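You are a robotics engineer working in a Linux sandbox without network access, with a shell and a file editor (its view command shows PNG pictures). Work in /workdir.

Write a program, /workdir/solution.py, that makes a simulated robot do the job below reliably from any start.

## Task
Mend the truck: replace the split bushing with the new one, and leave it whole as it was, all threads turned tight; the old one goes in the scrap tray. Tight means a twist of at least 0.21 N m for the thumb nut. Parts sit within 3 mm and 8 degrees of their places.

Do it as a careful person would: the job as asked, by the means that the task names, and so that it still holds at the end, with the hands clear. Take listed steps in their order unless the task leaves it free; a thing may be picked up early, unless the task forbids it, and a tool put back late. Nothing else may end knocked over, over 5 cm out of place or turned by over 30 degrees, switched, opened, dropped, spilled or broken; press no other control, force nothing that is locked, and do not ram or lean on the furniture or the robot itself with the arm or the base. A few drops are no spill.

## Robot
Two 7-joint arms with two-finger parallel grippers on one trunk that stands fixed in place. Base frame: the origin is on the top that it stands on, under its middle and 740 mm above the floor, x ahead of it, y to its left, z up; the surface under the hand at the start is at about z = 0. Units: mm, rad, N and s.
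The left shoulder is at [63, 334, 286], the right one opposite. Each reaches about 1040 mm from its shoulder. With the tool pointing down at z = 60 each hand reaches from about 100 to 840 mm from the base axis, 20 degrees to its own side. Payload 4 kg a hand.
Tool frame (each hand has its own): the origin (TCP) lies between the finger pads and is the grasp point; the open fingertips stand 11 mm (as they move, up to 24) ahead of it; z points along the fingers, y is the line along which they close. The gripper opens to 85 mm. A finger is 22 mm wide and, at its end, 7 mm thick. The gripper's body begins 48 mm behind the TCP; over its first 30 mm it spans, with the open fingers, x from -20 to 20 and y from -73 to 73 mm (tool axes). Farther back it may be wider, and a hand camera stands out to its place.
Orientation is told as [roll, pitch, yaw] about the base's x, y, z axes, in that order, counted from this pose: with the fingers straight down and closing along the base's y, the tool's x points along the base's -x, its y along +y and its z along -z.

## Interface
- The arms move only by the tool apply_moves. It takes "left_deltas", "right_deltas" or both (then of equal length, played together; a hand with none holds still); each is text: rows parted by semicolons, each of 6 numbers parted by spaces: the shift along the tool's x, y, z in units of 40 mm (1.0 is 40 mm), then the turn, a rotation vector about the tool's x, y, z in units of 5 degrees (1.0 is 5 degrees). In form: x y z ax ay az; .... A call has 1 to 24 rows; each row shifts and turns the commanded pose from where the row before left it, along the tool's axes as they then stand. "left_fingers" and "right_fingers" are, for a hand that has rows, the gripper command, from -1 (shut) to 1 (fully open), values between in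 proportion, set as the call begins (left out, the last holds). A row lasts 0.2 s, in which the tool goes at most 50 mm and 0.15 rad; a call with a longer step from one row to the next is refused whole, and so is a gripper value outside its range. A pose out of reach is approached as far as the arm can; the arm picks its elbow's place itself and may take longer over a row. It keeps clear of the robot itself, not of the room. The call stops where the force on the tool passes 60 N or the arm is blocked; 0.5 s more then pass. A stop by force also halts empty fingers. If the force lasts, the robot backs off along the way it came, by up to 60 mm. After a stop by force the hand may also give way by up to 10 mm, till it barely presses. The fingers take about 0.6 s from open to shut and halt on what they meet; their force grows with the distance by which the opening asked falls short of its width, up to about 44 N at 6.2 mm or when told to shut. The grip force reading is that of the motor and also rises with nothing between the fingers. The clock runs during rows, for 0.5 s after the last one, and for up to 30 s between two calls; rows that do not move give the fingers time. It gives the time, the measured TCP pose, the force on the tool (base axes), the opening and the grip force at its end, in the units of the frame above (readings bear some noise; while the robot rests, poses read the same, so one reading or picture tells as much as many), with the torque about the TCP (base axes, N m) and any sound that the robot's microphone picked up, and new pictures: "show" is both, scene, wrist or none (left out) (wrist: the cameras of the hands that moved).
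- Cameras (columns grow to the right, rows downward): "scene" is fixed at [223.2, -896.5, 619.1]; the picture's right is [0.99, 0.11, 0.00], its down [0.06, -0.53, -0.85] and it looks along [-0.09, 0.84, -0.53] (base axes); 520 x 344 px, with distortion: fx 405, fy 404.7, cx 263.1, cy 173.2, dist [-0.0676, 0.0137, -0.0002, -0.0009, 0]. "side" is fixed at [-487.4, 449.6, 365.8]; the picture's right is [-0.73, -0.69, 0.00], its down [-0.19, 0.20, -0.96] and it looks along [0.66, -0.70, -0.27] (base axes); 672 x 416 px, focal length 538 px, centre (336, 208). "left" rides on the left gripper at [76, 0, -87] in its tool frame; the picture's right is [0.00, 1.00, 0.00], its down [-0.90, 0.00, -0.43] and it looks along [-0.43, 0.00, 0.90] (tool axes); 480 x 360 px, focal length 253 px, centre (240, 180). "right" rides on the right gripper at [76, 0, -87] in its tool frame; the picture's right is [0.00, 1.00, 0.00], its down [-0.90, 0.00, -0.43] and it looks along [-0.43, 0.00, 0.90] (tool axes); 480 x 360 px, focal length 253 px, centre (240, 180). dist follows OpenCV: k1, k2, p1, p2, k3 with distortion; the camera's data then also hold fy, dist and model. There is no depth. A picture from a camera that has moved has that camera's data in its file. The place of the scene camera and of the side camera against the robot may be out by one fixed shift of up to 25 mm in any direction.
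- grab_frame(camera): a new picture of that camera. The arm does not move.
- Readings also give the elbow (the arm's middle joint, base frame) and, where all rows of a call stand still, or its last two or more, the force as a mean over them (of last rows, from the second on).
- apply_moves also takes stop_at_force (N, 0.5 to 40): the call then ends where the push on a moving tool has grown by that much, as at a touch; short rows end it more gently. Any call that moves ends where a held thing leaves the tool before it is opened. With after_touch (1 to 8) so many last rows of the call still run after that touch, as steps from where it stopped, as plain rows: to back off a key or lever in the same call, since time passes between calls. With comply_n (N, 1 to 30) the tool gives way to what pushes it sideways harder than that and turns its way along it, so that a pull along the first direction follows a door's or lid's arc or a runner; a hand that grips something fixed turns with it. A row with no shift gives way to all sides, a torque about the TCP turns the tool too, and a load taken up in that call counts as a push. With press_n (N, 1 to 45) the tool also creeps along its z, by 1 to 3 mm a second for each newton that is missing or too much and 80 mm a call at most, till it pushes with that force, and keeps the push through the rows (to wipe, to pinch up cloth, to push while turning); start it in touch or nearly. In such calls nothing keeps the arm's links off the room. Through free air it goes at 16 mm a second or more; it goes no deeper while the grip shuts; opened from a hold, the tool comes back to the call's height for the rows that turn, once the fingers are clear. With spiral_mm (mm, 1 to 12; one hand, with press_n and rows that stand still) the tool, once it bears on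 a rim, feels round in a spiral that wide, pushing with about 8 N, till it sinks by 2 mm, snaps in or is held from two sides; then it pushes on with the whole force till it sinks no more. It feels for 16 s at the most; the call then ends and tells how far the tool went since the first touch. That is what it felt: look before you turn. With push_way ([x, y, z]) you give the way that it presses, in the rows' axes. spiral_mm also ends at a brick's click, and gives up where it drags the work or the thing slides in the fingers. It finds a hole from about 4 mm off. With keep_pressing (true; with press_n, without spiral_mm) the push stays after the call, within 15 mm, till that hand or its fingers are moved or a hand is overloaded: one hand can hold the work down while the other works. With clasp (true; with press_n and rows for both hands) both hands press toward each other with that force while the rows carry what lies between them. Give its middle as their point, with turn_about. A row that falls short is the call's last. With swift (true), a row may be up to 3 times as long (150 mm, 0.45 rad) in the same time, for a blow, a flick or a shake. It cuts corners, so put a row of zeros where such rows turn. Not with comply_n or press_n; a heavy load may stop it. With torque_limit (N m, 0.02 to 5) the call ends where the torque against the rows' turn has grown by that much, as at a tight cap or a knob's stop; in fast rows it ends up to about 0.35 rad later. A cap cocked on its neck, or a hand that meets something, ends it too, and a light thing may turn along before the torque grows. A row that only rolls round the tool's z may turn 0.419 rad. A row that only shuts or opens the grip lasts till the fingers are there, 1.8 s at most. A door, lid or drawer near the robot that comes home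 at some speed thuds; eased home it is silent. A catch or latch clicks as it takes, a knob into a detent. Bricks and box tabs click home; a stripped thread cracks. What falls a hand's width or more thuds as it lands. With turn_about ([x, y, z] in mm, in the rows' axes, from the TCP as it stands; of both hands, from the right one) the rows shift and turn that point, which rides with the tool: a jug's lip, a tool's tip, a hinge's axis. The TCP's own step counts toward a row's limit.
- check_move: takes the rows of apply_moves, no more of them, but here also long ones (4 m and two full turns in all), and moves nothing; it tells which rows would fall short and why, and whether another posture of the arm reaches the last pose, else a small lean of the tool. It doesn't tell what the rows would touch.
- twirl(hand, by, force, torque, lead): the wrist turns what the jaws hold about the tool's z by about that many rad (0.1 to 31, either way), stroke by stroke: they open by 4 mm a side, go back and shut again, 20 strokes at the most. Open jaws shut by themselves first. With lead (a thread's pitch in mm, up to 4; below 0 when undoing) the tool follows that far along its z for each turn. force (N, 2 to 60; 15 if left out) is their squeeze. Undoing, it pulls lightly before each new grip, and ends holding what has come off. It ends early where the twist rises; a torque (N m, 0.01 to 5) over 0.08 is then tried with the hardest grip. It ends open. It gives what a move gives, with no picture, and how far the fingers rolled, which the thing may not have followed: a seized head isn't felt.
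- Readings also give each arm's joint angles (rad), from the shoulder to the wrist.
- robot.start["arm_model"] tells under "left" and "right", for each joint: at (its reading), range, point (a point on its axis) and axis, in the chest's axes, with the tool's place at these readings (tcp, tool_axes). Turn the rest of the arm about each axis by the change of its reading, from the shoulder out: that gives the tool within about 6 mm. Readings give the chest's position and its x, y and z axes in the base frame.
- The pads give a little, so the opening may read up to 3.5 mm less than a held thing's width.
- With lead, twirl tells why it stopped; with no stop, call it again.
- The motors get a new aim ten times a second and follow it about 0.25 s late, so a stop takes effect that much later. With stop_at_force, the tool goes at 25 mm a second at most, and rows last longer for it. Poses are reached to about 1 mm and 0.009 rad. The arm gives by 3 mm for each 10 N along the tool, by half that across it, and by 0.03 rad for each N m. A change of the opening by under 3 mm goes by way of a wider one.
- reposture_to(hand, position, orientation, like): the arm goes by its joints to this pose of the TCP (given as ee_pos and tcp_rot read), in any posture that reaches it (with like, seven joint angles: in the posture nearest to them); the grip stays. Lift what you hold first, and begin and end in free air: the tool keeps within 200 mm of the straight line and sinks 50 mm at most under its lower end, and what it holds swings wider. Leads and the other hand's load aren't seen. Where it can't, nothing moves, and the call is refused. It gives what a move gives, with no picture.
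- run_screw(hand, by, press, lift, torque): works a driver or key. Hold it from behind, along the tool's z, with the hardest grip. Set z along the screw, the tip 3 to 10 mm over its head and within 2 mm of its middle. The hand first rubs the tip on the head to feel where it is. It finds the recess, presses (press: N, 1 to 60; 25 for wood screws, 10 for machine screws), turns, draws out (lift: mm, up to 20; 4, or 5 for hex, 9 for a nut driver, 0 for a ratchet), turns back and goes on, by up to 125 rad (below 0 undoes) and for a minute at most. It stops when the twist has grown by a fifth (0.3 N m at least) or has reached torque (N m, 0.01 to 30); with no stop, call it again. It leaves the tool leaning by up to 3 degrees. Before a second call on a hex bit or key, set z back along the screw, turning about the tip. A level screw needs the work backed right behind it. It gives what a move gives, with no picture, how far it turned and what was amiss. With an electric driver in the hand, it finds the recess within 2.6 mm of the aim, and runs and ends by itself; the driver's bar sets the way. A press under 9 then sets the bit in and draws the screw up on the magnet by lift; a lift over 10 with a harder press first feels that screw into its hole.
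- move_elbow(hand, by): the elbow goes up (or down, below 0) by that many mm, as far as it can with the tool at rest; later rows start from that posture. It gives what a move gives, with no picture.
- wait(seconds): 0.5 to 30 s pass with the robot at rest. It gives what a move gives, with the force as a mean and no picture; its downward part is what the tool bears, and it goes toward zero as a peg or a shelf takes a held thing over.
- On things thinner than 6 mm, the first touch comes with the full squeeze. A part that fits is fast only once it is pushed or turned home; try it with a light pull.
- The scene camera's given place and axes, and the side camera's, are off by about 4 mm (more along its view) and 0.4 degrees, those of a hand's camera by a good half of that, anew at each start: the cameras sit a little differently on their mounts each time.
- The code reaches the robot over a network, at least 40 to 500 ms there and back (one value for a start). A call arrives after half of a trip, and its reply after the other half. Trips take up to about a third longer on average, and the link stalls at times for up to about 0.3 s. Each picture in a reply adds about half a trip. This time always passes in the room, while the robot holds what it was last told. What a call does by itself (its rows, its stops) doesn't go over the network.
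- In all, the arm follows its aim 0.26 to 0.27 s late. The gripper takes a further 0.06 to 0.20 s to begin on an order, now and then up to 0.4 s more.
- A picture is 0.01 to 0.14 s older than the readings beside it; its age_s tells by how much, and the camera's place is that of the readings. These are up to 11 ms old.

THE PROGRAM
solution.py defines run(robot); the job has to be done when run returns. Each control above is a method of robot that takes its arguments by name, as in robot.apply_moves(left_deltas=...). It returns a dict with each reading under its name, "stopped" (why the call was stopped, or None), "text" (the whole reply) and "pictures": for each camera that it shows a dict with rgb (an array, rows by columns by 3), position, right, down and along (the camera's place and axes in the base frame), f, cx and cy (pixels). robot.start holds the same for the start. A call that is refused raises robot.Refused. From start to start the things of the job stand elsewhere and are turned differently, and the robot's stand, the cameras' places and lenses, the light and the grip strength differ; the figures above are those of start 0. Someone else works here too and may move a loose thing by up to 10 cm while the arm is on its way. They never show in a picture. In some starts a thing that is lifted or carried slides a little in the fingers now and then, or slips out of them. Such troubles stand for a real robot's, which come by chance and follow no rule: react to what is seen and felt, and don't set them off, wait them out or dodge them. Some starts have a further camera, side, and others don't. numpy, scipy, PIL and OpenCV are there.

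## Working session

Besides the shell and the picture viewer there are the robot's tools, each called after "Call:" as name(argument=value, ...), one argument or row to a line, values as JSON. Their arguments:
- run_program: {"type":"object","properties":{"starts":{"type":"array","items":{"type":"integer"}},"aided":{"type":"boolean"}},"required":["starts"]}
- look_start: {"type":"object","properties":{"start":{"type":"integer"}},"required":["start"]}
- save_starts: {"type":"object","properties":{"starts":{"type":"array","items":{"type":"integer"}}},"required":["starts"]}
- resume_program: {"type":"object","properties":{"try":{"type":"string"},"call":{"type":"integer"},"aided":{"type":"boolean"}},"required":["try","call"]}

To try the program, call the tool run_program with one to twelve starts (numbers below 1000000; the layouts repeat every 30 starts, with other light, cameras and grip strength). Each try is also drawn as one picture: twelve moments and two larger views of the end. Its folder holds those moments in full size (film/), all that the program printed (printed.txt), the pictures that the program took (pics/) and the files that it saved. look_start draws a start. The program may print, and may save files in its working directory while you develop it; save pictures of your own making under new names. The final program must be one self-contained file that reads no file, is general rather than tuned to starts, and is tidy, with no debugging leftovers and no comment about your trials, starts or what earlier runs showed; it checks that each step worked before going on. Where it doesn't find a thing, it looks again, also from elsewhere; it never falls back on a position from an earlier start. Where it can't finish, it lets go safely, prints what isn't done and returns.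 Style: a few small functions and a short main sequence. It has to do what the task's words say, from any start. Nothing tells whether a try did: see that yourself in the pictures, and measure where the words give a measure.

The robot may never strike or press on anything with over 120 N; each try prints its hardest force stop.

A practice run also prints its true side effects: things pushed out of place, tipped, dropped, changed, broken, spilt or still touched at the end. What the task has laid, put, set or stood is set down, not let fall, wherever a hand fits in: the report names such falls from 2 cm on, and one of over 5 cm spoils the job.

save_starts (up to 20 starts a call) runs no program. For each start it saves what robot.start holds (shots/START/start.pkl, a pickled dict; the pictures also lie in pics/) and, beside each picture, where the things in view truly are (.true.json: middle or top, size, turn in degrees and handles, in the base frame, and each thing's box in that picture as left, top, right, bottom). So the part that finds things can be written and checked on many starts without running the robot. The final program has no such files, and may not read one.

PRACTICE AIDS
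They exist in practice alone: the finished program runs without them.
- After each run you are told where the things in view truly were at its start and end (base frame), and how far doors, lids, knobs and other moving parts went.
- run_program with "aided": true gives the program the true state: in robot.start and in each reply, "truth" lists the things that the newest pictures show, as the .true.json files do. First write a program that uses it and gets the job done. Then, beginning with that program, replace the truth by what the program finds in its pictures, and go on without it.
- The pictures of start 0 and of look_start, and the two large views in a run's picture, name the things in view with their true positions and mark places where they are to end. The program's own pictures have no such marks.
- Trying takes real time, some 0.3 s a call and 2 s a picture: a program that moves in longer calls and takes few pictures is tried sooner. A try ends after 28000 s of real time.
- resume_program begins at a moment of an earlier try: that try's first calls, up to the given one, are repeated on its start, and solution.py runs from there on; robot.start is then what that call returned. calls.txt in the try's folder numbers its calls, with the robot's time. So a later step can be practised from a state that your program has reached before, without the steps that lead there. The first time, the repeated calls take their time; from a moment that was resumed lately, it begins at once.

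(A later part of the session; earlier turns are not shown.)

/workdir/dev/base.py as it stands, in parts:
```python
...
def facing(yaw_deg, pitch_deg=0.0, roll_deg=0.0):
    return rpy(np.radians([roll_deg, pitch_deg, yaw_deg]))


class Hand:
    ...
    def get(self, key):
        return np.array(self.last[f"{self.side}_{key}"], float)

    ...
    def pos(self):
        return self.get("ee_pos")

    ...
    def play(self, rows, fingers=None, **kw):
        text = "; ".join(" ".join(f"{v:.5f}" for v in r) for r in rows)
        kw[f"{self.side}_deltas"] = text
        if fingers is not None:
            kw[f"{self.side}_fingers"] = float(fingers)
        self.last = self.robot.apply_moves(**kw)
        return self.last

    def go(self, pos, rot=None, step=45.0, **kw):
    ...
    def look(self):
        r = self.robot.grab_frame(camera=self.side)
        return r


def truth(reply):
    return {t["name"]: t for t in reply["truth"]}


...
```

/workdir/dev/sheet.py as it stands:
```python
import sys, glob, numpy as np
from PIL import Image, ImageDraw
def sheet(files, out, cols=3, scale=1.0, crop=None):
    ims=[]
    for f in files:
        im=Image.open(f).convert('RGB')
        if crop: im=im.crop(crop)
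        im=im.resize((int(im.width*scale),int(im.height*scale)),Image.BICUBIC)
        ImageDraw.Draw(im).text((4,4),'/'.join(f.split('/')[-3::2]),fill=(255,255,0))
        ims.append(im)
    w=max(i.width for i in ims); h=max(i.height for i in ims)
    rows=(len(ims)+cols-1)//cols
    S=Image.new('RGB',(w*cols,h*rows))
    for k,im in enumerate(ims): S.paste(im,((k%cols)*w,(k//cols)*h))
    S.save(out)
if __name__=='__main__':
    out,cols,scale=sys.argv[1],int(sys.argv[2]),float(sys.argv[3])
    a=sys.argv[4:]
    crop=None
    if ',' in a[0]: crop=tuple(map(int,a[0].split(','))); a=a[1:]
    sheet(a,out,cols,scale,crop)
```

View /workdir/runs/006_start23/film.png

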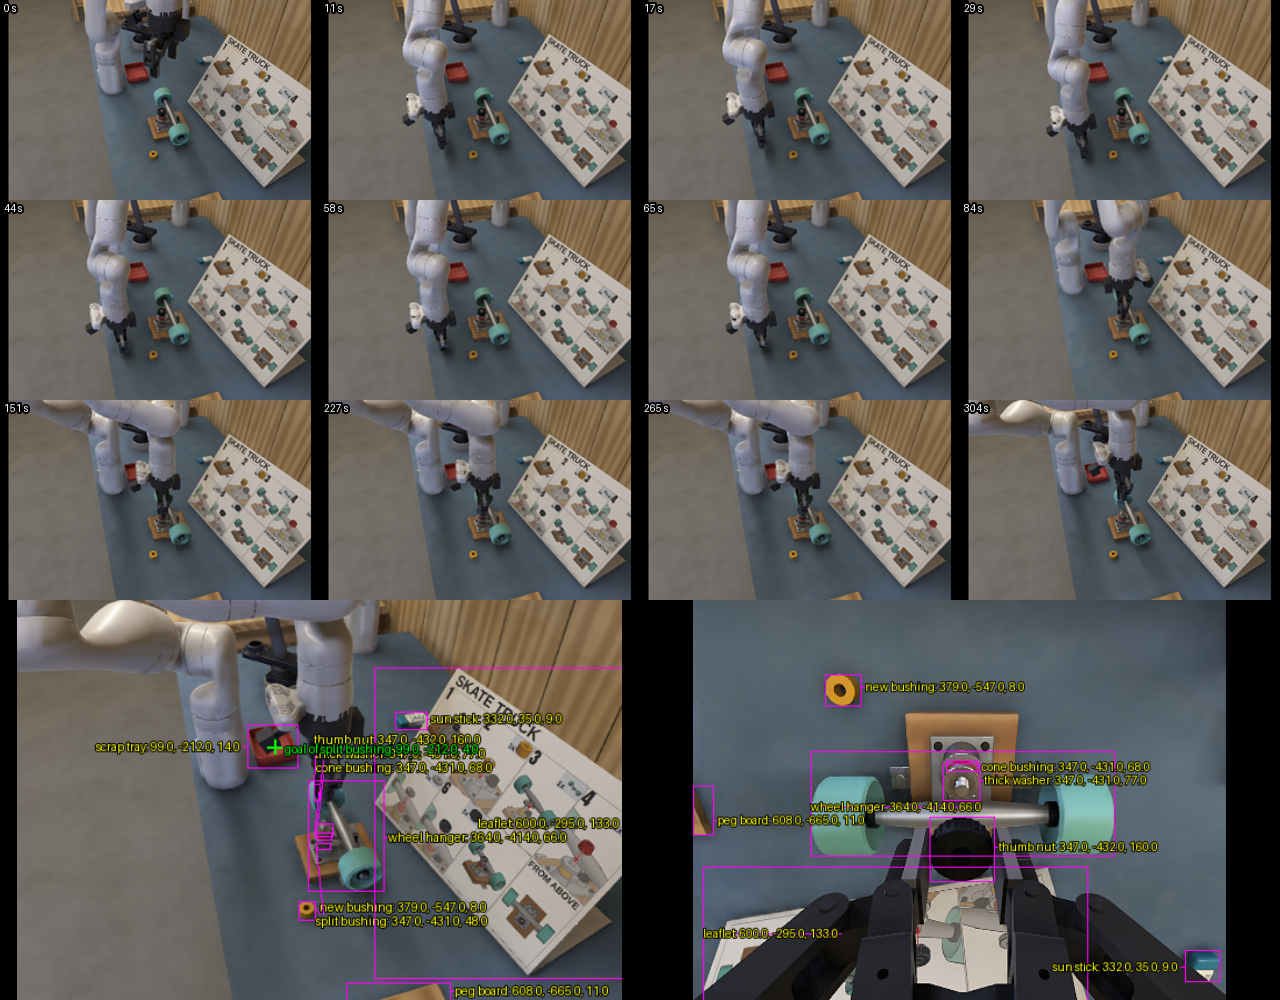

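```bash
cd /workdir; cat > dev/e4.py <<'EOF'
def show(h, tag):
    print(tag, h.pos, h.get("tcp_rot"), "F", h.get("ft_force"), h.last.get("right_mean force"), "T", h.get("torque"), "w", h.get("width"), h.get("gripper_force"), h.last["time"])
    print("   ", [l for l in h.last["text"].split("\n") if not l.startswith(("left_","right_","chest", "time"))])

Z = np.zeros(6)
def fine(h, p, R):
    for i in range(4):
        h.go(p, R, step=20)
        if np.linalg.norm(h.pos - p) < 0.6: break

def tr(h, *names):
    r = h.look()
    for t in r["truth"]:
        if t["name"] in names: print("   TRUE", t)
    return truth(r)

def down(h, mm, f=3):
    n = min(24, math.ceil(mm / 1.5))
    h.play([np.array([0,0,mm/n/40,0,0,0])] * n, stop_at_force=f); show(h, "down")

def run(robot):
    h = Hand(robot, "right")
    K = np.array([346.4, -431.3, 0]); u = np.array([1, 1, 0]) / 2**.5; v = np.array([-1, 1, 0]) / 2**.5
    R = facing(45)
    up = lambda z: np.array([0, 0, z])
    h.last = robot.move_elbow(hand="right", by=200); show(h, "elbow"); print(h.get("joint angles"))
    spots = [K - 120 * v + 110 * u * 0 - 170 * u * 0 + d for d in (up(0),)]
    S = [np.array([470, -560, 0.]), np.array([430, -620, 0.]), np.array([380, -660, 0.])]
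    def park(s, z):
        h.go([*h.pos[:2], 170], R); h.go(s + up(170), R); h.go(s + up(z + 10), R)
        down(h, 20); h.play([Z] * 2, fingers=0.1); h.go(s + up(70), R)
    park(S[0], 30)
    tr(h, "thumb nut"); h.go(S[0] + up(170), R)
    for name, z, s in (("thick washer", 74.5, S[1]), ("cone bushing", 63, S[2])):
        h.go(K + up(170), R); h.go(K + up(125), R); tr(h, name)
        fine(h, K + up(z + 23.5), R)
        h.play([Z] * 3, fingers=-1); show(h, "grip"); tr(h, name)
        h.go(K + up(150), R, step=8); show(h, "lifted"); tr(h, name)
        park(s, 24); tr(h, name); h.go(s + up(170), R)
    h.go(K + up(170), R, fingers=1); h.go(K + up(125), R); tr(h, "wheel hanger")
    h.go(K + 50 * u + up(150), facing(45, 20)); tr(h, "wheel hanger")
    h.go(K + 38.5 * u + up(170), facing(135)); tr(h, "wheel hanger")
    h.go(K + 38.5 * u + up(120), facing(135), fingers=0.1); tr(h, "wheel hanger")
EOF
cat dev/base.py dev/e4.py > solution.py
```

```text
(no output)
```

Call:
resume_program(
  try="006_start23",
  call=69,
  aided=true,
)

```text
start 23: the program ran to its end; ended at 360 s after 56 calls; force stops 0; side effects: none; picture: runs/007_start23/film.png
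truly, at the start (base frame, mm): new bushing middle [379.0, -547.0, 8.0], turned -90.0 degrees; wheel hanger middle [363.0, -414.0, 67.0], turned -45.0 degrees; cone bushing middle [346.0, -431.0, 67.0], turned -45.0 degrees; thick washer middle [346.0, -431.0, 76.0], turned -45.0 degrees; thumb nut middle [346.0, -431.0, 87.0], turned -45.0 degrees; split bushing middle [346.0, -431.0, 48.0], turned -45.0 degrees; truck scrap top [99.0, -212.0, 4.0], turned -45.0 degrees; leaflet middle [600.0, -295.0, 133.0], turned -33.0 degrees; sun stick middle [332.0, 35.0, 9.0], turned -134.0 degrees; peg board middle [608.0, -665.0, 11.0], turned -45.0 degrees
truly, at the end (base frame, mm): new bushing middle [379.0, -547.0, 8.0], turned -90.0 degrees; wheel hanger middle [364.0, -414.0, 66.0], turned -44.0 degrees; cone bushing middle [359.0, -521.0, 9.0], turned -40.0 degrees; thick washer middle [383.0, -517.0, 3.0], turned -40.0 degrees; thumb nut middle [495.0, -535.0, 8.0], turned 166.0 degrees; split bushing middle [347.0, -431.0, 48.0], turned -45.0 degrees; truck scrap top [99.0, -212.0, 4.0], turned -45.0 degrees; leaflet middle [600.0, -295.0, 133.0], turned -33.0 degrees; scrap tray middle [99.0, -212.0, 14.0], turned -45.0 degrees; peg board middle [608.0, -665.0, 11.0], turned -45.0 degrees; sun stick middle [332.0, 35.0, 9.0], turned -134.0 degrees
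 [-1.237  1.48  -2.147  1.988  1.223  2.047  3.06 ] stop None t 345.0
go [ 380. -660.   34.] err [-20.  139.5 133.2] rot [0.   0.   0.31] F [ 0.3 -0.7  0.7] T [-0.04  0.03 -0.02] w 23.7 q [-1.243  1.485 -2.143  1.991  1.229  2.047  3.063] stop None t 345.9
down [ 359.3 -519.8  146.9] [0.   0.   0.78] F [0.5 0.9 0.5] None T [-0.02  0.   -0.01] w 23.7 41.7 349.3
    ["right joints allow a turn about the tool's z of: [6.283, 0.0]"]
go [ 380. -660.   70.] err [-20.5 136.9  74.9] rot [0.52 0.12 0.37] F [1.  0.2 0.2] T [-0.01  0.01  0.01] w 46.8 q [-1.244  1.538 -2.124  2.028  1.281  2.047  3.06 ] stop None t 351.6
   TRUE {'name': 'cone bushing', 'centre': [359.0, -521.0, 9.0], 'size': [25.0, 24.0, 12.0], 'yaw': -40.0, 'tilt': 16, 'foot_top_z': [-1.0, 19.0]}
go [ 380. -660.  170.] err [-20.7 135.5 -25.5] rot [0.52 0.12 0.37] F [-0.2 -0.6 -0.6] T [-0.02 -0.01  0.02] w 46.8 q [-1.248  1.539 -2.124  2.026  1.283  2.049  3.065] stop None t 352.6
go [ 346.4 -431.3  170. ] err [0.3 0.7 0.9] rot [-0.    0.34  0.14] F [-0.2 -0.5 -0.3] T [0.   0.05 0.01] w 85.3 q [-1.162  1.267 -2.005  2.126  1.075  1.761  2.847] stop None t 353.8
go [ 346.4 -431.3  125. ] err [ 0.   1.1 -0.3] rot [-0.17 -0.29  0.08] F [ 0.7 -0.6  0. ] T [ 0.   -0.01  0.01] w 85.3 q [-1.161  1.351 -1.923  2.203  1.18   1.709  2.815] stop None t 354.8
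   TRUE {'name': 'wheel hanger', 'centre': [364.0, -414.0, 66.0], 'size': [222.0, 83.0, 66.0], 'yaw': -44.0, 'tilt': 3, 'foot_top_z': [31.0, 101.0]}
go [ 381.8 -395.9  150. ] err [ 0.6 -0.6  1.5] rot [ 0.26 -0.   -0.09] F [ 0.5 -1.   0. ] T [ 0.06 -0.01  0.01] w 85.3 q [-0.77   1.189 -1.667  1.908  1.056  1.859  2.765] stop None t 356.3
   TRUE {'name': 'wheel hanger', 'centre': [364.0, -414.0, 66.0], 'size': [222.0, 83.0, 66.0], 'yaw': -44.0, 'tilt': 3, 'foot_top_z': [31.0, 101.0]}
go [ 373.6 -404.1  170. ] err [  5.8   5.7 -14.3] rot [-10.75  11.1   62.24] F [-0.1 -0.6 -0.1] T [ 0.    0.01 -0.01] w 85.3 q [-0.771  1.367 -1.936  2.009  1.145  2.049  3.061] stop None t 358.0
   TRUE {'name': 'wheel hanger', 'centre': [364.0, -414.0, 66.0], 'size': [222.0, 83.0, 66.0], 'yaw': -44.0, 'tilt': 3, 'foot_top_z': [31.0, 101.0]}
go [ 373.6 -404.1  120. ] err [ 5.2  6.7 35.9] rot [-10.68  11.21  61.77] F [ 0.2 -0.2  0.1] T [-0.01  0.02  0.03] w 47.0 q [-0.766  1.365 -1.934  2.012  1.143  2.047  3.061] stop None t 359.5
   TRUE {'name': 'wheel hanger', 'centre': [364.0, -414.0, 66.0], 'size': [222.0, 83.0, 66.0], 'yaw': -44.0, 'tilt': 3, 'foot_top_z': [31.0, 101.0]}
```

```bash
cd /workdir; d=$(ls -d runs/* | tail -1); cut -c1-250 $d/printed.txt; ls $d/pics/*.png
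```

```text
elbow [ 346.1 -432.   183.1] [ 0.    -0.002  0.784] F [-0.1  0.1 -0.7] None T [ 0.01  0.03 -0.01] w 30.1 41.8 303.6
    ['right hand out of reach, approached as far as the arm can: row 1']
[-1.29   1.012 -1.829  2.107  0.967  1.485  3.061]
go [ 346.1 -432.   170. ] err [ 0.3  0.1 -0.2] rot [0.11 0.   0.08] F [ 0.6 -0.2 -0.6] T [-0.04 -0.04  0.  ] w 30.1 q [-1.262  1.073 -1.838  2.129  1.016  1.515  3.007] stop None t 304.5
go [ 470. -560.  170.] err [-57.   60.4  -0.2] rot [0.29 0.29 0.02] F [ 0.5 -0.6 -0.7] T [-0.04 -0.01 -0.02] w 30.1 q [-1.103  1.477 -2.105  1.878  1.3    2.047  3.061] stop None t 305.9
go [ 470. -560.   40.] err [-54.6  57.9 122.1] rot [0.29 0.17 0.48] F [0.2 0.2 0.2] T [0.   0.02 0.  ] w 30.1 q [-1.107  1.491 -2.091  1.878  1.319  2.04   3.067] stop None t 306.8
down [ 416.2 -502.5  141.9] [-0.005  0.005  0.777] F [ 0.7 -0.1 -0.4] None T [0.   0.02 0.03] w 30.1 41.8 310.2
    ["right joints allow a turn about the tool's z of: [6.283, 0.0]"]
go [ 470. -560.   70.] err [-51.9  56.6  69.2] rot [0.17 0.17 0.48] F [-0.1  0.2  0.5] T [ 0.01  0.   -0.02] w 47.0 q [-1.1    1.552 -2.082  1.901  1.375  2.051  3.067] stop None t 312.3
   TRUE {'name': 'thumb nut', 'centre': [495.0, -535.0, 8.0], 'size': [30.0, 29.0, 16.0], 'yaw': 166.0, 'tilt': 180, 'foot_top_z': [0.0, 16.0]}
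go [ 470. -560.  170.] err [-51.6  54.8 -29.6] rot [0.74 0.41 0.99] F [-0.3 -0.2  0. ] T [-0.02  0.    0.02] w 47.0 q [-1.101  1.546 -2.082  1.904  1.379  2.049  3.058] stop None t 313.3
go [ 346.4 -431.3  170. ] err [ 0.1  0.1 -0.6] rot [0.29 0.   0.02] F [ 0.  -0.4  0.2] T [ 0.    0.   -0.01] w 47.0 q [-1.152  1.297 -2.032  2.136  1.087  1.792  2.824] stop None t 314.5
go [ 346.4 -431.3  125. ] err [ 0.4  0.8 -0.1] rot [-0.4  -0.17  0.02] F [-0.8 -0.3  0.1] T [ 0.04 -0.04  0.01] w 47.0 q [-1.147  1.381 -1.948  2.197  1.185  1.749  2.803] stop None t 315.4
   TRUE {'name': 'thick washer', 'centre': [347.0, -431.0, 76.0], 'size': [27.0, 26.0, 6.0], 'yaw': -43.0, 'tilt': 3, 'foot_top_z': [73.0, 80.0]}
go [ 346.4 -431.3   98. ] err [-1.   0.2  0.4] rot [ 0.23 -0.11 -0.09] F [ 0.2 -0.1  0.7] T [0.01 0.03 0.02] w 47.0 q [-1.147  1.424 -1.894  2.243  1.255  1.724  2.784] stop None t 316.5
go [ 346.4 -431.3   98. ] err [ 0.1 -0.7  0.1] rot [-0.4   0.11 -0.09] F [-0.6 -1.   0.5] T [ 0.06 -0.01 -0.01] w 47.0 q [-1.143  1.428 -1.888  2.229  1.251  1.73   2.794] stop None t 317.4
go [ 346.4 -431.3   98. ] err [-0.4  0.7 -0.4] rot [ 0.29  0.17 -0.09] F [ 0.2 -0.1  0.6] T [ 0.01 -0.01  0.01] w 47.0 q [-1.14   1.422 -1.887  2.241  1.258  1.724  2.779] stop None t 318.2
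go [ 346.4 -431.3   98. ] err [ 1.1 -0.1 -0.2] rot [ 0.   -0.52  0.02] F [0.  0.3 0.7] T [0. 0. 0.] w 47.0 q [-1.148  1.429 -1.892  2.236  1.26   1.723  2.793] stop None t 319.1
grip [ 347.3 -431.2   97.6] [ 0.002 -0.009  0.785] F [-1.4  1.2  0. ] [-0.62, 0.77, -0.01] T [0.02 0.06 0.01] w 26.7 42.4 320.7
    ["right joints allow a turn about the tool's z of: [6.283, -0.349]"]
   TRUE {'name': 'thick washer', 'centre': [347.0, -432.0, 77.0], 'size': [27.0, 26.0, 6.0], 'yaw': -44.0, 'tilt': 3, 'foot_top_z': [73.0, 80.0]}
go [ 346.4 -431.3  150. ] err [-0.2  0.3  0.8] rot [-0.11  0.   -0.03] F [ 0.3 -1.  -0.3] T [0.01 0.   0.  ] w 26.7 q [-1.152  1.328 -1.993  2.161  1.124  1.768  2.82 ] stop None t 322.9
lifted [ 346.2 -431.   150.8] [0.002 0.    0.786] F [ 0.3 -1.  -0.3] None T [0.01 0.   0.  ] w 26.7 41.7 322.9
    ["right joints allow a turn about the tool's z of: [6.283, -0.349]"]
   TRUE {'name': 'thick washer', 'centre': [346.0, -432.0, 130.0], 'size': [27.0, 26.0, 6.0], 'yaw': -44.0, 'tilt': 3, 'foot_top_z': [126.0, 134.0]}
go [ 346.2 -431.   170. ] err [1.  0.5 0.6] rot [0.4  0.11 0.02] F [-0.1 -0.5  0.1] T [0.02 0.03 0.02] w 26.7 q [-1.152  1.286 -2.025  2.133  1.084  1.782  2.829] stop None t 323.9
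go [ 430. -620.  170.] err [-47.9 106.1  -1.2] rot [0.11 0.11 0.31] F [ 0.6  0.  -1.1] T [ 0.01 -0.01  0.03] w 26.7 q [-1.187  1.48  -2.126  1.941  1.258  2.047  3.065] stop None t 325.3
go [ 430. -620.   34.] err [-46.8 104.4 131.7] rot [0.4  0.23 0.71] F [-0.6  0.4  0. ] T [ 0.01 -0.02 -0.01] w 26.7 q [-1.189  1.485 -2.121  1.944  1.271  2.044  3.063] stop None t 326.2
down [ 383.3 -514.7  145.1] [-0.006  0.004  0.773] F [ 0.8  0.6 -0.4] None T [ 0.01 -0.01  0.  ] w 26.7 41.4 329.6
    ["right joints allow a turn about the tool's z of: [6.283, 0.0]"]
go [ 430. -620.   70.] err [-45.3 102.8  73.3] rot [0.34 0.23 0.71] F [-0.9 -0.4 -1. ] T [ 0.02 -0.01 -0.01] w 46.7 q [-1.185  1.541 -2.105  1.969  1.321  2.051  3.063] stop None t 331.9
   TRUE {'name': 'thick washer', 'centre': [383.0, -517.0, 3.0], 'size': [27.0, 26.0, 6.0], 'yaw': -39.0, 'tilt': 0, 'foot_top_z': [0.0, 6.0]}
go [ 430. -620.  170.] err [-44.9 102.3 -26.5] rot [0.28 0.17 1.23] F [-0.3 -0.1  0.9] T [0.02 0.01 0.02] w 46.7 q [-1.187  1.541 -2.103  1.967  1.323  2.049  3.06 ] stop None t 332.9
go [ 346.4 -431.3  170. ] err [-0.7 -2.1 -0.5] rot [ 0.29  0.4  -0.09] F [ 0.1 -0.3 -0.6] T [ 0.02  0.   -0.01] w 46.7 q [-1.162  1.278 -2.012  2.135  1.082  1.773  2.843] stop None t 334.1
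go [ 346.4 -431.3  125. ] err [0.5 0.5 0. ] rot [ 0.11 -0.11 -0.09] F [-0.1  0.4  0.1] T [ 0.01 -0.03  0.  ] w 46.7 q [-1.155  1.358 -1.93   2.203  1.185  1.723  2.813] stop None t 335.0
   TRUE {'name': 'cone bushing', 'centre': [347.0, -431.0, 67.0], 'size': [25.0, 24.0, 12.0], 'yaw': -43.0, 'tilt': 3, 'foot_top_z': [61.0, 74.0]}
go [ 346.4 -431.3   86.5] err [-0.8  0.3 -0.5] rot [-0.11 -0.11 -0.09] F [ 0.  -0.2  0.3] T [ 0.   -0.02  0.01] w 46.7 q [-1.148  1.438 -1.855  2.251  1.285  1.702  2.786] stop None t 336.2
go [ 346.4 -431.3   86.5] err [0.9 0.1 0. ] rot [-0.06 -0.11 -0.09] F [-1.2 -0.4 -0.2] T [0.   0.02 0.02] w 46.7 q [-1.147  1.436 -1.855  2.248  1.286  1.702  2.789] stop None t 337.0
go [ 346.4 -431.3   86.5] err [-0.7  0.6  0.8] rot [-0.06 -0.11 -0.09] F [ 0.  -0.5  0.2] T [-0.03  0.04  0.03] w 46.7 q [-1.148  1.433 -1.857  2.253  1.283  1.702  2.786] stop None t 337.8
go [ 346.4 -431.3   86.5] err [ 0.  -0.4 -0.1] rot [-0.12  0.4   0.37] F [ 0.6  0.2 -0.3] T [ 0.01  0.01 -0.01] w 46.7 q [-1.143  1.433 -1.85   2.244  1.283  1.703  2.78 ] stop None t 338.7
grip [ 346.9 -431.3   86.4] [0.002 0.007 0.779] F [ 0.1  1.4 -0.7] [0.2, 0.5, 0.15] T [ 0.02 -0.01 -0.03] w 23.7 42.2 340.1
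    ["right joints allow a turn about the tool's z of: [6.283, -0.349]"]
   TRUE {'name': 'cone bushing', 'centre': [346.0, -432.0, 68.0], 'size': [25.0, 24.0, 12.0], 'yaw': -44.0, 'tilt': 2, 'foot_top_z': [61.0, 75.0]}
go [ 346.4 -431.3  150. ] err [-0.7  0.2  0.3] rot [ 0.29 -0.17 -0.09] F [-1.1  0.1  0.1] T [-0.02  0.    0.01] w 23.7 q [-1.164  1.306 -1.977  2.171  1.124  1.737  2.829] stop None t 342.5
lifted [ 345.7 -431.1  150.3] [-0.005 -0.003  0.787] F [-1.1  0.1  0.1] None T [-0.02  0.    0.01] w 23.7 41.7 342.5
    ["right joints allow a turn about the tool's z of: [6.283, -0.349]"]
   TRUE {'name': 'cone bushing', 'centre': [345.0, -431.0, 132.0], 'size': [25.0, 24.0, 12.0], 'yaw': -43.0, 'tilt': 2, 'foot_top_z': [125.0, 139.0]}
go [ 345.7 -431.1  170. ] err [0.9 0.  0.1] rot [-0.4   0.11 -0.09] F [ 0.4  0.5 -0.6] T [-0.02 -0.01  0.02] w 23.7 q [-1.161  1.283 -2.016  2.126  1.077  1.773  2.847] stop None t 343.5
go [ 380. -660.  170.] err [-19.5 141.1  -0.4] rot [0.   0.   0.31] F [-0.3 -0.4 -0.1] T [ 0.04  0.01 -0.03] w 23.7 q [-1.237  1.48  -2.147  1.988  1.223  2.047  3.06 ] stop None t 345.0
go [ 380. -660.   34.] err [-20.  139.5 133.2] rot [0.   0.   0.31] F [ 0.3 -0.7  0.7] T [-0.04  0.03 -0.02] w 23.7 q [-1.243  1.485 -2.143  1.991  1.229  2.047  3.063] stop None t 345.9
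down [ 359.3 -519.8  146.9] [0.   0.   0.78] F [0.5 0.9 0.5] None T [-0.02  0.   -0.01] w 23.7 41.7 349.3
    ["right joints allow a turn about the tool's z of: [6.283, 0.0]"]
go [ 380. -660.   70.] err [-20.5 136.9  74.9] rot [0.52 0.12 0.37] F [1.  0.2 0.2] T [-0.01  0.01  0.01] w 46.8 q [-1.244  1.538 -2.124  2.028  1.281  2.047  3.06 ] stop None t 351.6
   TRUE {'name': 'cone bushing', 'centre': [359.0, -521.0, 9.0], 'size': [25.0, 24.0, 12.0], 'yaw': -40.0, 'tilt': 16, 'foot_top_z': [-1.0, 19.0]}
go [ 380. -660.  170.] err [-20.7 135.5 -25.5] rot [0.52 0.12 0.37] F [-0.2 -0.6 -0.6] T [-0.02 -0.01  0.02] w 46.8 q [-1.248  1.539 -2.124  2.026  1.283  2.049  3.065] stop None t 352.6
go [ 346.4 -431.3  170. ] err [0.3 0.7 0.9] rot [-0.    0.34  0.14] F [-0.2 -0.5 -0.3] T [0.   0.05 0.01] w 85.3 q [-1.162  1.267 -2.005  2.126  1.075  1.761  2.847] stop None t 353.8
go [ 346.4 -431.3  125. ] err [ 0.   1.1 -0.3] rot [-0.17 -0.29  0.08] F [ 0.7 -0.6  0. ] T [ 0.   -0.01  0.01] w 85.3 q [-1.161  1.351 -1.923  2.203  1.18   1.709  2.815] stop None t 354.8
   TRUE {'name': 'wheel hanger', 'centre': [364.0, -414.0, 66.0], 'size': [222.0, 83.0, 66.0], 'yaw': -44.0, 'tilt': 3, 'foot_top_z': [31.0, 101.0]}
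go [ 381.8 -395.9  150. ] err [ 0.6 -0.6  1.5] rot [ 0.26 -0.   -0.09] F [ 0.5 -1.   0. ] T [ 0.06 -0.01  0.01] w 85.3 q [-0.77   1.189 -1.667  1.908  1.056  1.859  2.765] stop None t 356.3
   TRUE {'name': 'wheel hanger', 'centre': [364.0, -414.0, 66.0], 'size': [222.0, 83.0, 66.0], 'yaw': -44.0, 'tilt': 3, 'foot_top_z': [31.0, 101.0]}
go [ 373.6 -404.1  170. ] err [  5.8   5.7 -14.3] rot [-10.75  11.1   62.24] F [-0.1 -0.6 -0.1] T [ 0.    0.01 -0.01] w 85.3 q [-0.771  1.367 -1.936  2.009  1.145  2.049  3.061] stop None t 358.0
   TRUE {'name': 'wheel hanger', 'centre': [364.0, -414.0, 66.0], 'size': [222.0, 83.0, 66.0], 'yaw': -44.0, 'tilt': 3, 'foot_top_z': [31.0, 101.0]}
go [ 373.6 -404.1  120. ] err [ 5.2  6.7 35.9] rot [-10.68  11.21  61.77] F [ 0.2 -0.2  0.1] T [-0.01  0.02  0.03] w 47.0 q [-0.766  1.365 -1.934  2.012  1.143  2.047  3.061] stop None t 359.5
   TRUE {'name': 'wheel hanger', 'centre': [364.0, -414.0, 66.0], 'size': [222.0, 83.0, 66.0], 'yaw': -44.0, 'tilt': 3, 'foot_top_z': [31.0, 101.0]}
runs/007_start23/pics/090_right.png
runs/007_start23/pics/098_right.png
runs/007_start23/pics/102_right.png
runs/007_start23/pics/109_right.png
runs/007_start23/pics/111_right.png
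runs/007_start23/pics/118_right.png
runs/007_start23/pics/123_right.png
runs/007_start23/pics/129_right.png
runs/007_start23/pics/131_right.png
runs/007_start23/pics/138_right.png
runs/007_start23/pics/143_right.png
runs/007_start23/pics/145_right.png
runs/007_start23/pics/147_right.png
runs/007_start23/pics/149_right.png
```

```bash
cd /workdir; ls . dev runs; P=runs/007_start23/pics; python3 dev/sheet.py viz/a.png 3 2.2 120,100,360,340 $P/{102,109,111,123,129,131,143,145,138}_right.png
```

```text
.:
dev
pics
runs
shots
solution.py
start0
viz

dev:
base.py
e1.py
e2.py
e3.py
e4.py
sheet.py

runs:
002_start1
004_start6
005_start23
006_start23
007_start23
```

View /workdir/viz/a.png

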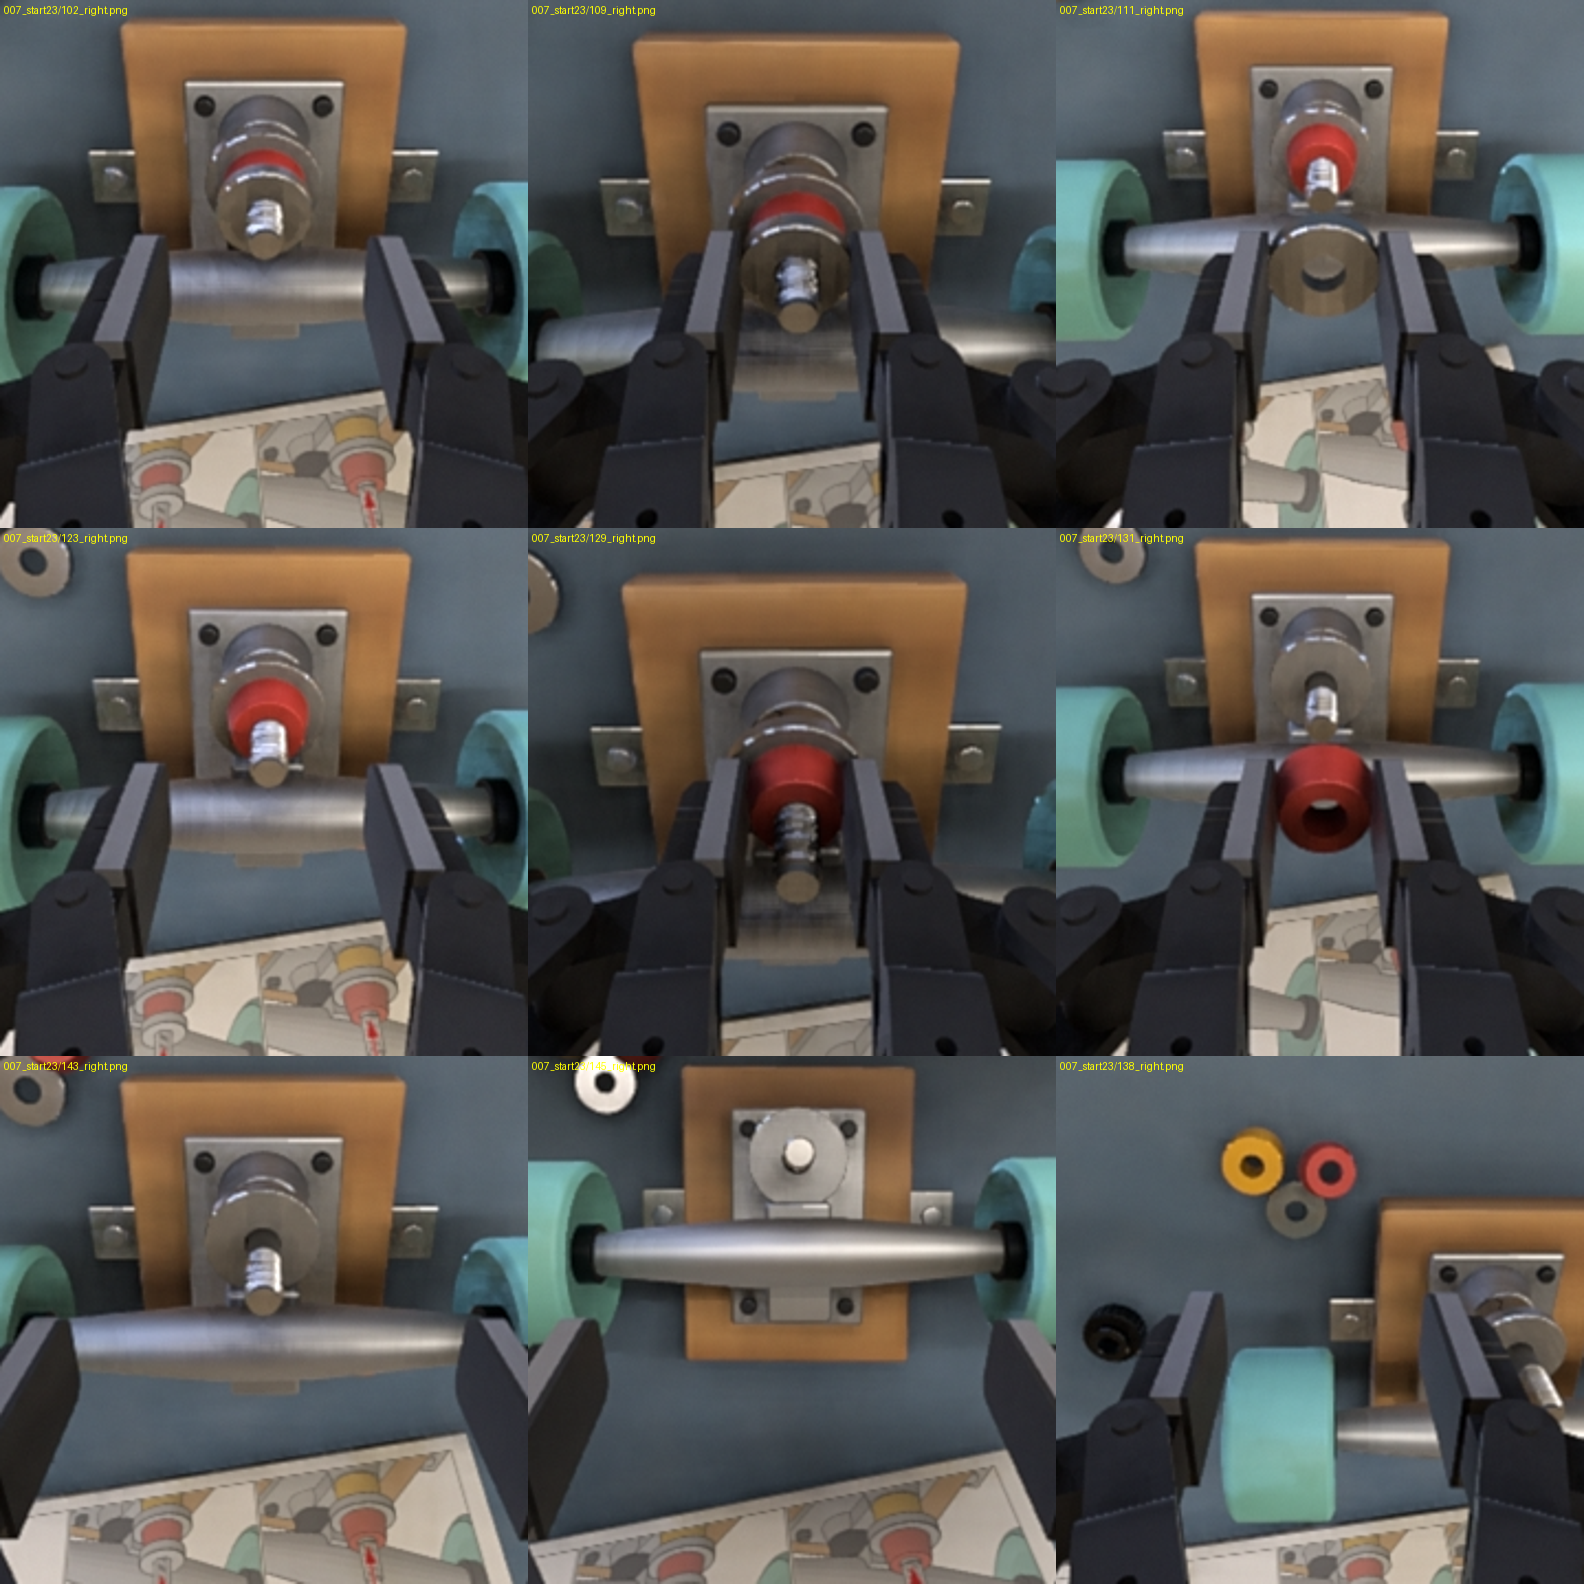

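```bash
cd /workdir; cat > dev/base.py <<'EOF'
import math, pickle, time
import cv2
import numpy as np
from scipy.spatial.transform import Rotation as Rot
np.set_printoptions(suppress=True, precision=2, linewidth=200)

DOWN = np.diag([-1.0, 1.0, -1.0])
UP = np.array([0.0, 0.0, 1.0])
WRIST = 310.0
STILL = np.zeros(6)
TAU = 2 * math.pi


def turn(v):
    return Rot.from_rotvec(v).as_matrix()


def way(a):
    return np.array([math.cos(a), math.sin(a), 0.0])


def attitude(yaw, lean=0.0):
    return turn(UP * yaw) @ turn([0, lean, 0]) @ DOWN


def split(rot):
    axis = np.cross(-UP, rot[:, 2])
    s = np.linalg.norm(axis)
    tilt = axis / s * math.atan2(s, -rot[2, 2]) if s > 1e-9 else np.zeros(3)
    level = turn(-tilt) @ rot
    return math.atan2(-level[1, 0], -level[0, 0]), tilt


class Trouble(Exception):
    pass


class Arm:
    def __init__(self, robot, side):
        self.robot, self.side = robot, side
        self.shoulder = np.array([60.0, 330.0 if side == "left" else -330.0, 286.0])
        self.take(robot.start)
        self.aim = (self.pos, self.rot)

    def take(self, reply):
        self.reply = reply
        read = lambda key: np.array(reply[f"{self.side}_{key}"], float)
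        self.pos, self.width = read("ee_pos"), float(read("width"))
        self.rot = Rot.from_euler("xyz", read("tcp_rot")).as_matrix() @ DOWN
        self.joints, self.torque = read("joint angles"), read("torque")
        self.force = read("mean force" if f"{self.side}_mean force" in reply else "ft_force")
        self.elbow = read("elbow")
        return reply

    def polar(self, pos, rot):
        w = pos - WRIST * rot[:, 2] - self.shoulder
        bearing = math.atan2(w[1], w[0])
        yaw, tilt = split(rot)
        return np.r_[math.hypot(w[0], w[1]), bearing, w[2], (yaw - bearing) % TAU, tilt]

    def unpolar(self, p):
        rot = turn(p[4:]) @ attitude(p[1] + p[3])
        return self.shoulder + p[0] * way(p[1]) + p[2] * UP + WRIST * rot[:, 2], rot

    def path(self, pos, rot, step=45.0, start=None):
        p0, r0 = start or self.aim
        a, b = self.polar(p0, r0), self.polar(pos, rot)
        if start is None:
            wound = math.pi + self.joints[6] * (1 if self.side == "right" else -1)
            a[3] += TAU * round((wound - a[3]) / TAU)
        far = max(np.linalg.norm(pos - p0) / step, abs(b[3] + b[1] - a[3] - a[1]) / 0.14)
        n = max(1, math.ceil(far))
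        while True:
            poses = [self.unpolar(a + (b - a) * i / n) for i in range(n + 1)]
            rows = [np.r_[r.T @ (q - p), Rot.from_matrix(r.T @ s).as_rotvec()]
                    for (p, r), (q, s) in zip(poses, poses[1:])]
            if all(np.linalg.norm(r[:3]) <= step + 0.01 and np.linalg.norm(r[3:]) < 0.145 for r in rows):
                return rows
            n += 1

    @staticmethod
    def text(rows):
        unit = np.r_[[40.0] * 3, [math.radians(5)] * 3]
        return "; ".join(" ".join(f"{v:.6f}" for v in r / unit) for r in rows)

    def play(self, rows, width=None, tag="", **options):
        options[f"{self.side}_deltas"] = self.text(rows)
        if width is not None:
            options[f"{self.side}_fingers"] = min(width, 85) / 42.5 - 1
        reply = self.take(self.robot.apply_moves(**options))
        pos, rot = self.aim
        for row in rows:
            pos, rot = pos + rot @ row[:3], rot @ turn(row[3:])
        self.fell_short = "approached as far" in reply["text"] or "short" in reply["text"]
        extra = [l for l in reply["text"].split("\n") if not l.startswith(("left_", "right_", "chest", "time", self.side + " joints allow"))]
        print(f"{reply['time']:6.1f} {tag:6s} {self.side[0]} at {self.pos} err {self.pos - pos} yaw {math.degrees(split(self.rot)[0]):.1f} F {self.force} T {self.torque} w {self.width} q {self.joints}", extra or "")
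        if reply["stopped"] or self.fell_short or "press_n" in options or "comply_n" in options:
            pos, rot = self.pos, self.rot
        self.aim = (pos, rot)
        return reply

    def go(self, pos, rot=None, step=45.0, **options):
        pos = np.array(pos, float)
        rot = self.aim[1] if rot is None else rot
        rows = self.path(pos, rot, step)
        for i in range(0, len(rows), 24):
            reply = self.play(rows[i:i + 24], tag="go", **options)
            if reply["stopped"] or self.fell_short:
                break
        if "stop_at_force" not in options and np.linalg.norm(self.pos - pos) > 5:
            raise Trouble("did not arrive")
        return reply

    def nudge(self, shift, n=1, tag="nudge", **options):
        return self.play([np.r_[self.aim[1].T @ np.array(shift, float) / n, 0, 0, 0]] * n, tag=tag, **options)

    def settle(self, pos, within=0.45, tries=4):
        for i in range(tries):
            miss = pos - self.pos
            if np.linalg.norm(miss[:2]) < within and abs(miss[2]) < 0.7:
                break
            self.nudge(miss * 0.8, tag="settle")

    def fingers(self, width):
        return self.play([STILL], width=width, tag="grip")

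    def look(self):
        return self.robot.grab_frame(camera=self.side)


def truth(reply):
    return {t["name"]: t for t in reply.get("truth", [])}


def true(arm, *names):
    for n in names:
        t = truth(arm.reply).get(n)
        print("      TRUE", n, t and (t["centre"], t["yaw"], t["tilt"], t["foot_top_z"]))
EOF
cat > dev/e5.py <<'EOF'
def roll(h, angle, extra=(), **kw):
    n = math.ceil(abs(angle) / 0.41)
    return h.play([np.array([0, 0, 0, 0, 0, angle / n])] * n + list(extra), tag="roll", **kw)

def run(robot):
    h = Arm(robot, "right")
    K = np.array([346.4, -431.3, 0]); U = math.radians(45); u = way(U); v = way(U + math.pi / 2)
    R = attitude(U)
    h.go(h.pos + 50 * UP)
    h.go(K + 170 * UP, R, width=44)
    h.go(K + 110 * UP, R, step=25)
    for i in range(12):
        h.fingers(0)
        roll(h, -4.4, [np.array([0, 0, -4.0, 0, 0, 0]), STILL, STILL, STILL]); true(h, "thumb nut")
        if h.force[2] > -2.5: break
        h.nudge([0, 0, -2.95], width=40)
        roll(h, 4.4)
    h.nudge([0, 0, 25], n=3); true(h, "thumb nut")
    h.go(K + 150 * UP, R, show="wrist")
EOF
cat dev/base.py dev/e5.py > solution.py
```

```text
(no output)
```

Call:
run_program(
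  starts=[23],
  aided=true,
)

```text
start 23: the program ran to its end; ended at 105 s after 40 calls; force stops 0; side effects: truck nut is still touched; picture: runs/008_start23/film.png
truly, at the start (base frame, mm): new bushing middle [379.0, -547.0, 8.0], turned -90.0 degrees; wheel hanger middle [363.0, -414.0, 67.0], turned -45.0 degrees; cone bushing middle [346.0, -431.0, 67.0], turned -45.0 degrees; thick washer middle [346.0, -431.0, 76.0], turned -45.0 degrees; thumb nut middle [346.0, -431.0, 87.0], turned -45.0 degrees; split bushing middle [346.0, -431.0, 48.0], turned -45.0 degrees; truck scrap top [99.0, -212.0, 4.0], turned -45.0 degrees; leaflet middle [600.0, -295.0, 133.0], turned -33.0 degrees; sun stick middle [332.0, 35.0, 9.0], turned -134.0 degrees; peg board middle [608.0, -665.0, 11.0], turned -45.0 degrees
truly, at the end (base frame, mm): new bushing middle [379.0, -547.0, 8.0], turned -90.0 degrees; wheel hanger middle [364.0, -414.0, 66.0], turned -44.0 degrees; cone bushing middle [347.0, -431.0, 68.0], turned -44.0 degrees; thick washer middle [347.0, -431.0, 77.0], turned -44.0 degrees; thumb nut middle [346.0, -431.0, 128.0], turned 171.0 degrees; split bushing middle [347.0, -431.0, 48.0], turned -45.0 degrees; truck scrap top [99.0, -212.0, 4.0], turned -45.0 degrees; leaflet middle [600.0, -295.0, 133.0], turned -33.0 degrees; scrap tray middle [99.0, -212.0, 14.0], turned -45.0 degrees; peg board middle [608.0, -665.0, 11.0], turned -45.0 degrees; sun stick middle [332.0, 35.0, 9.0], turned -134.0 degrees
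65  0.8   1.55  2.27 -0.94  1.09 -0.9 ] 
  70.5 grip   r at [ 346.9 -430.9  116.4] err [0.5 0.4 0.1] yaw 45.1 F [-0.52  0.44  0.2 ] T [ 0.04  0.03 -0.01] w 29.9 q [ 0.64  0.8   1.55  2.27 -0.94  1.09 -0.9 ] 
  74.8 roll   r at [ 346.6 -431.8  117.5] err [ 0.2 -0.5 -2.8] yaw -62.8 F [-0.94  2.68 -9.66] T [0.09 0.   0.  ] w 29.9 q [-1.26  0.93 -1.53  2.21  1.05  1.17  1.22] 
      TRUE thumb nut ([346.0, -431.0, 94.0], -81.0, 0, [86.0, 102.0])
  76.2 nudge  r at [ 347.1 -431.4  117.4] err [ 0.7  -0.1   0.05] yaw -62.7 F [0.5 0.9 0.4] T [0.01 0.   0.03] w 39.8 q [-1.25  0.93 -1.52  2.21  1.05  1.18  1.22] 
  79.9 roll   r at [ 347.3 -431.3  117.9] err [0.9  0.   0.55] yaw 44.7 F [-0.3 -0.3 -0.8] T [ 0.01  0.01 -0.03] w 39.8 q [ 0.65  0.82  1.58  2.27 -0.95  1.12 -0.89] 
  80.9 grip   r at [ 347.  -430.7  117.9] err [0.6  0.6  0.55] yaw 45.1 F [-0.05  0.55  0.28] T [0.   0.   0.03] w 29.9 q [ 0.65  0.82  1.57  2.27 -0.95  1.12 -0.88] 
  85.3 roll   r at [ 346.7 -431.9  118.3] err [ 0.3  -0.6  -3.05] yaw -63.0 F [ 0.49 -2.21 -9.11] T [-0.05 -0.02  0.  ] w 29.9 q [-1.26  0.9  -1.51  2.21  1.03  1.15  1.23] 
      TRUE thumb nut ([346.0, -431.0, 95.0], 170.0, 0, [87.0, 103.0])
  86.7 nudge  r at [ 346.5 -431.4  117.9] err [ 0.1 -0.1 -0.5] yaw -62.8 F [-0.3  0.5  0.1] T [ 0.   -0.02 -0.01] w 39.5 q [-1.25  0.9  -1.5   2.21  1.03  1.15  1.23] 
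  90.2 roll   r at [ 347.4 -431.2  118.7] err [1.  0.1 0.3] yaw 44.8 F [ 0.9 -0.8 -0.2] T [-0.02 -0.02  0.  ] w 39.5 q [ 0.65  0.84  1.6   2.27 -0.96  1.14 -0.87] 
  91.3 grip   r at [ 346.3 -431.6  118.3] err [-0.1 -0.3 -0.1] yaw 44.8 F [-1.14  0.08  0.34] T [0.   0.05 0.03] w 30.1 q [ 0.65  0.84  1.6   2.27 -0.95  1.14 -0.87] 
  95.6 roll   r at [ 346.6 -431.3  122.7] err [0.2 0.  0.3] yaw -62.9 F [-0.37  0.36 -0.27] T [ 0.01 -0.01  0.02] w 30.1 q [-1.26  0.87 -1.49  2.2   1.    1.13  1.26] 
      TRUE thumb nut ([347.0, -431.0, 100.0], 63.0, 2, [91.0, 108.0])
  96.8 nudge  r at [ 346.7 -431.4  147. ] err [ 0.3 -0.1 -0.4] yaw -63.0 F [ 0.3 -0.1 -1. ] T [ 0.   -0.01  0.03] w 30.1 q [-1.3   0.84 -1.56  2.16  0.93  1.18  1.31] 
      TRUE thumb nut ([347.0, -431.0, 124.0], 63.0, 2, [116.0, 133.0])
 102.3 go     r at [ 346.8 -431.8  149.5] err [ 0.4  -0.5   0.15] yaw 107.9 F [-0.4  0.2 -0.8] T [ 0.01  0.01 -0.02] w 30.1 q [-0.92  0.31 -0.71  2.17  0.29  0.75 -1.24] 
 104.6 go     r at [ 346.4 -431.2  150.7] err [0.  0.1 0.7] yaw 45.0 F [ 0.3 -0.3 -0.8] T [ 0.01 -0.01  0.  ] w 30.1 q [-0.71  0.26 -0.45  2.18  0.17  0.73 -2.2 ]
```

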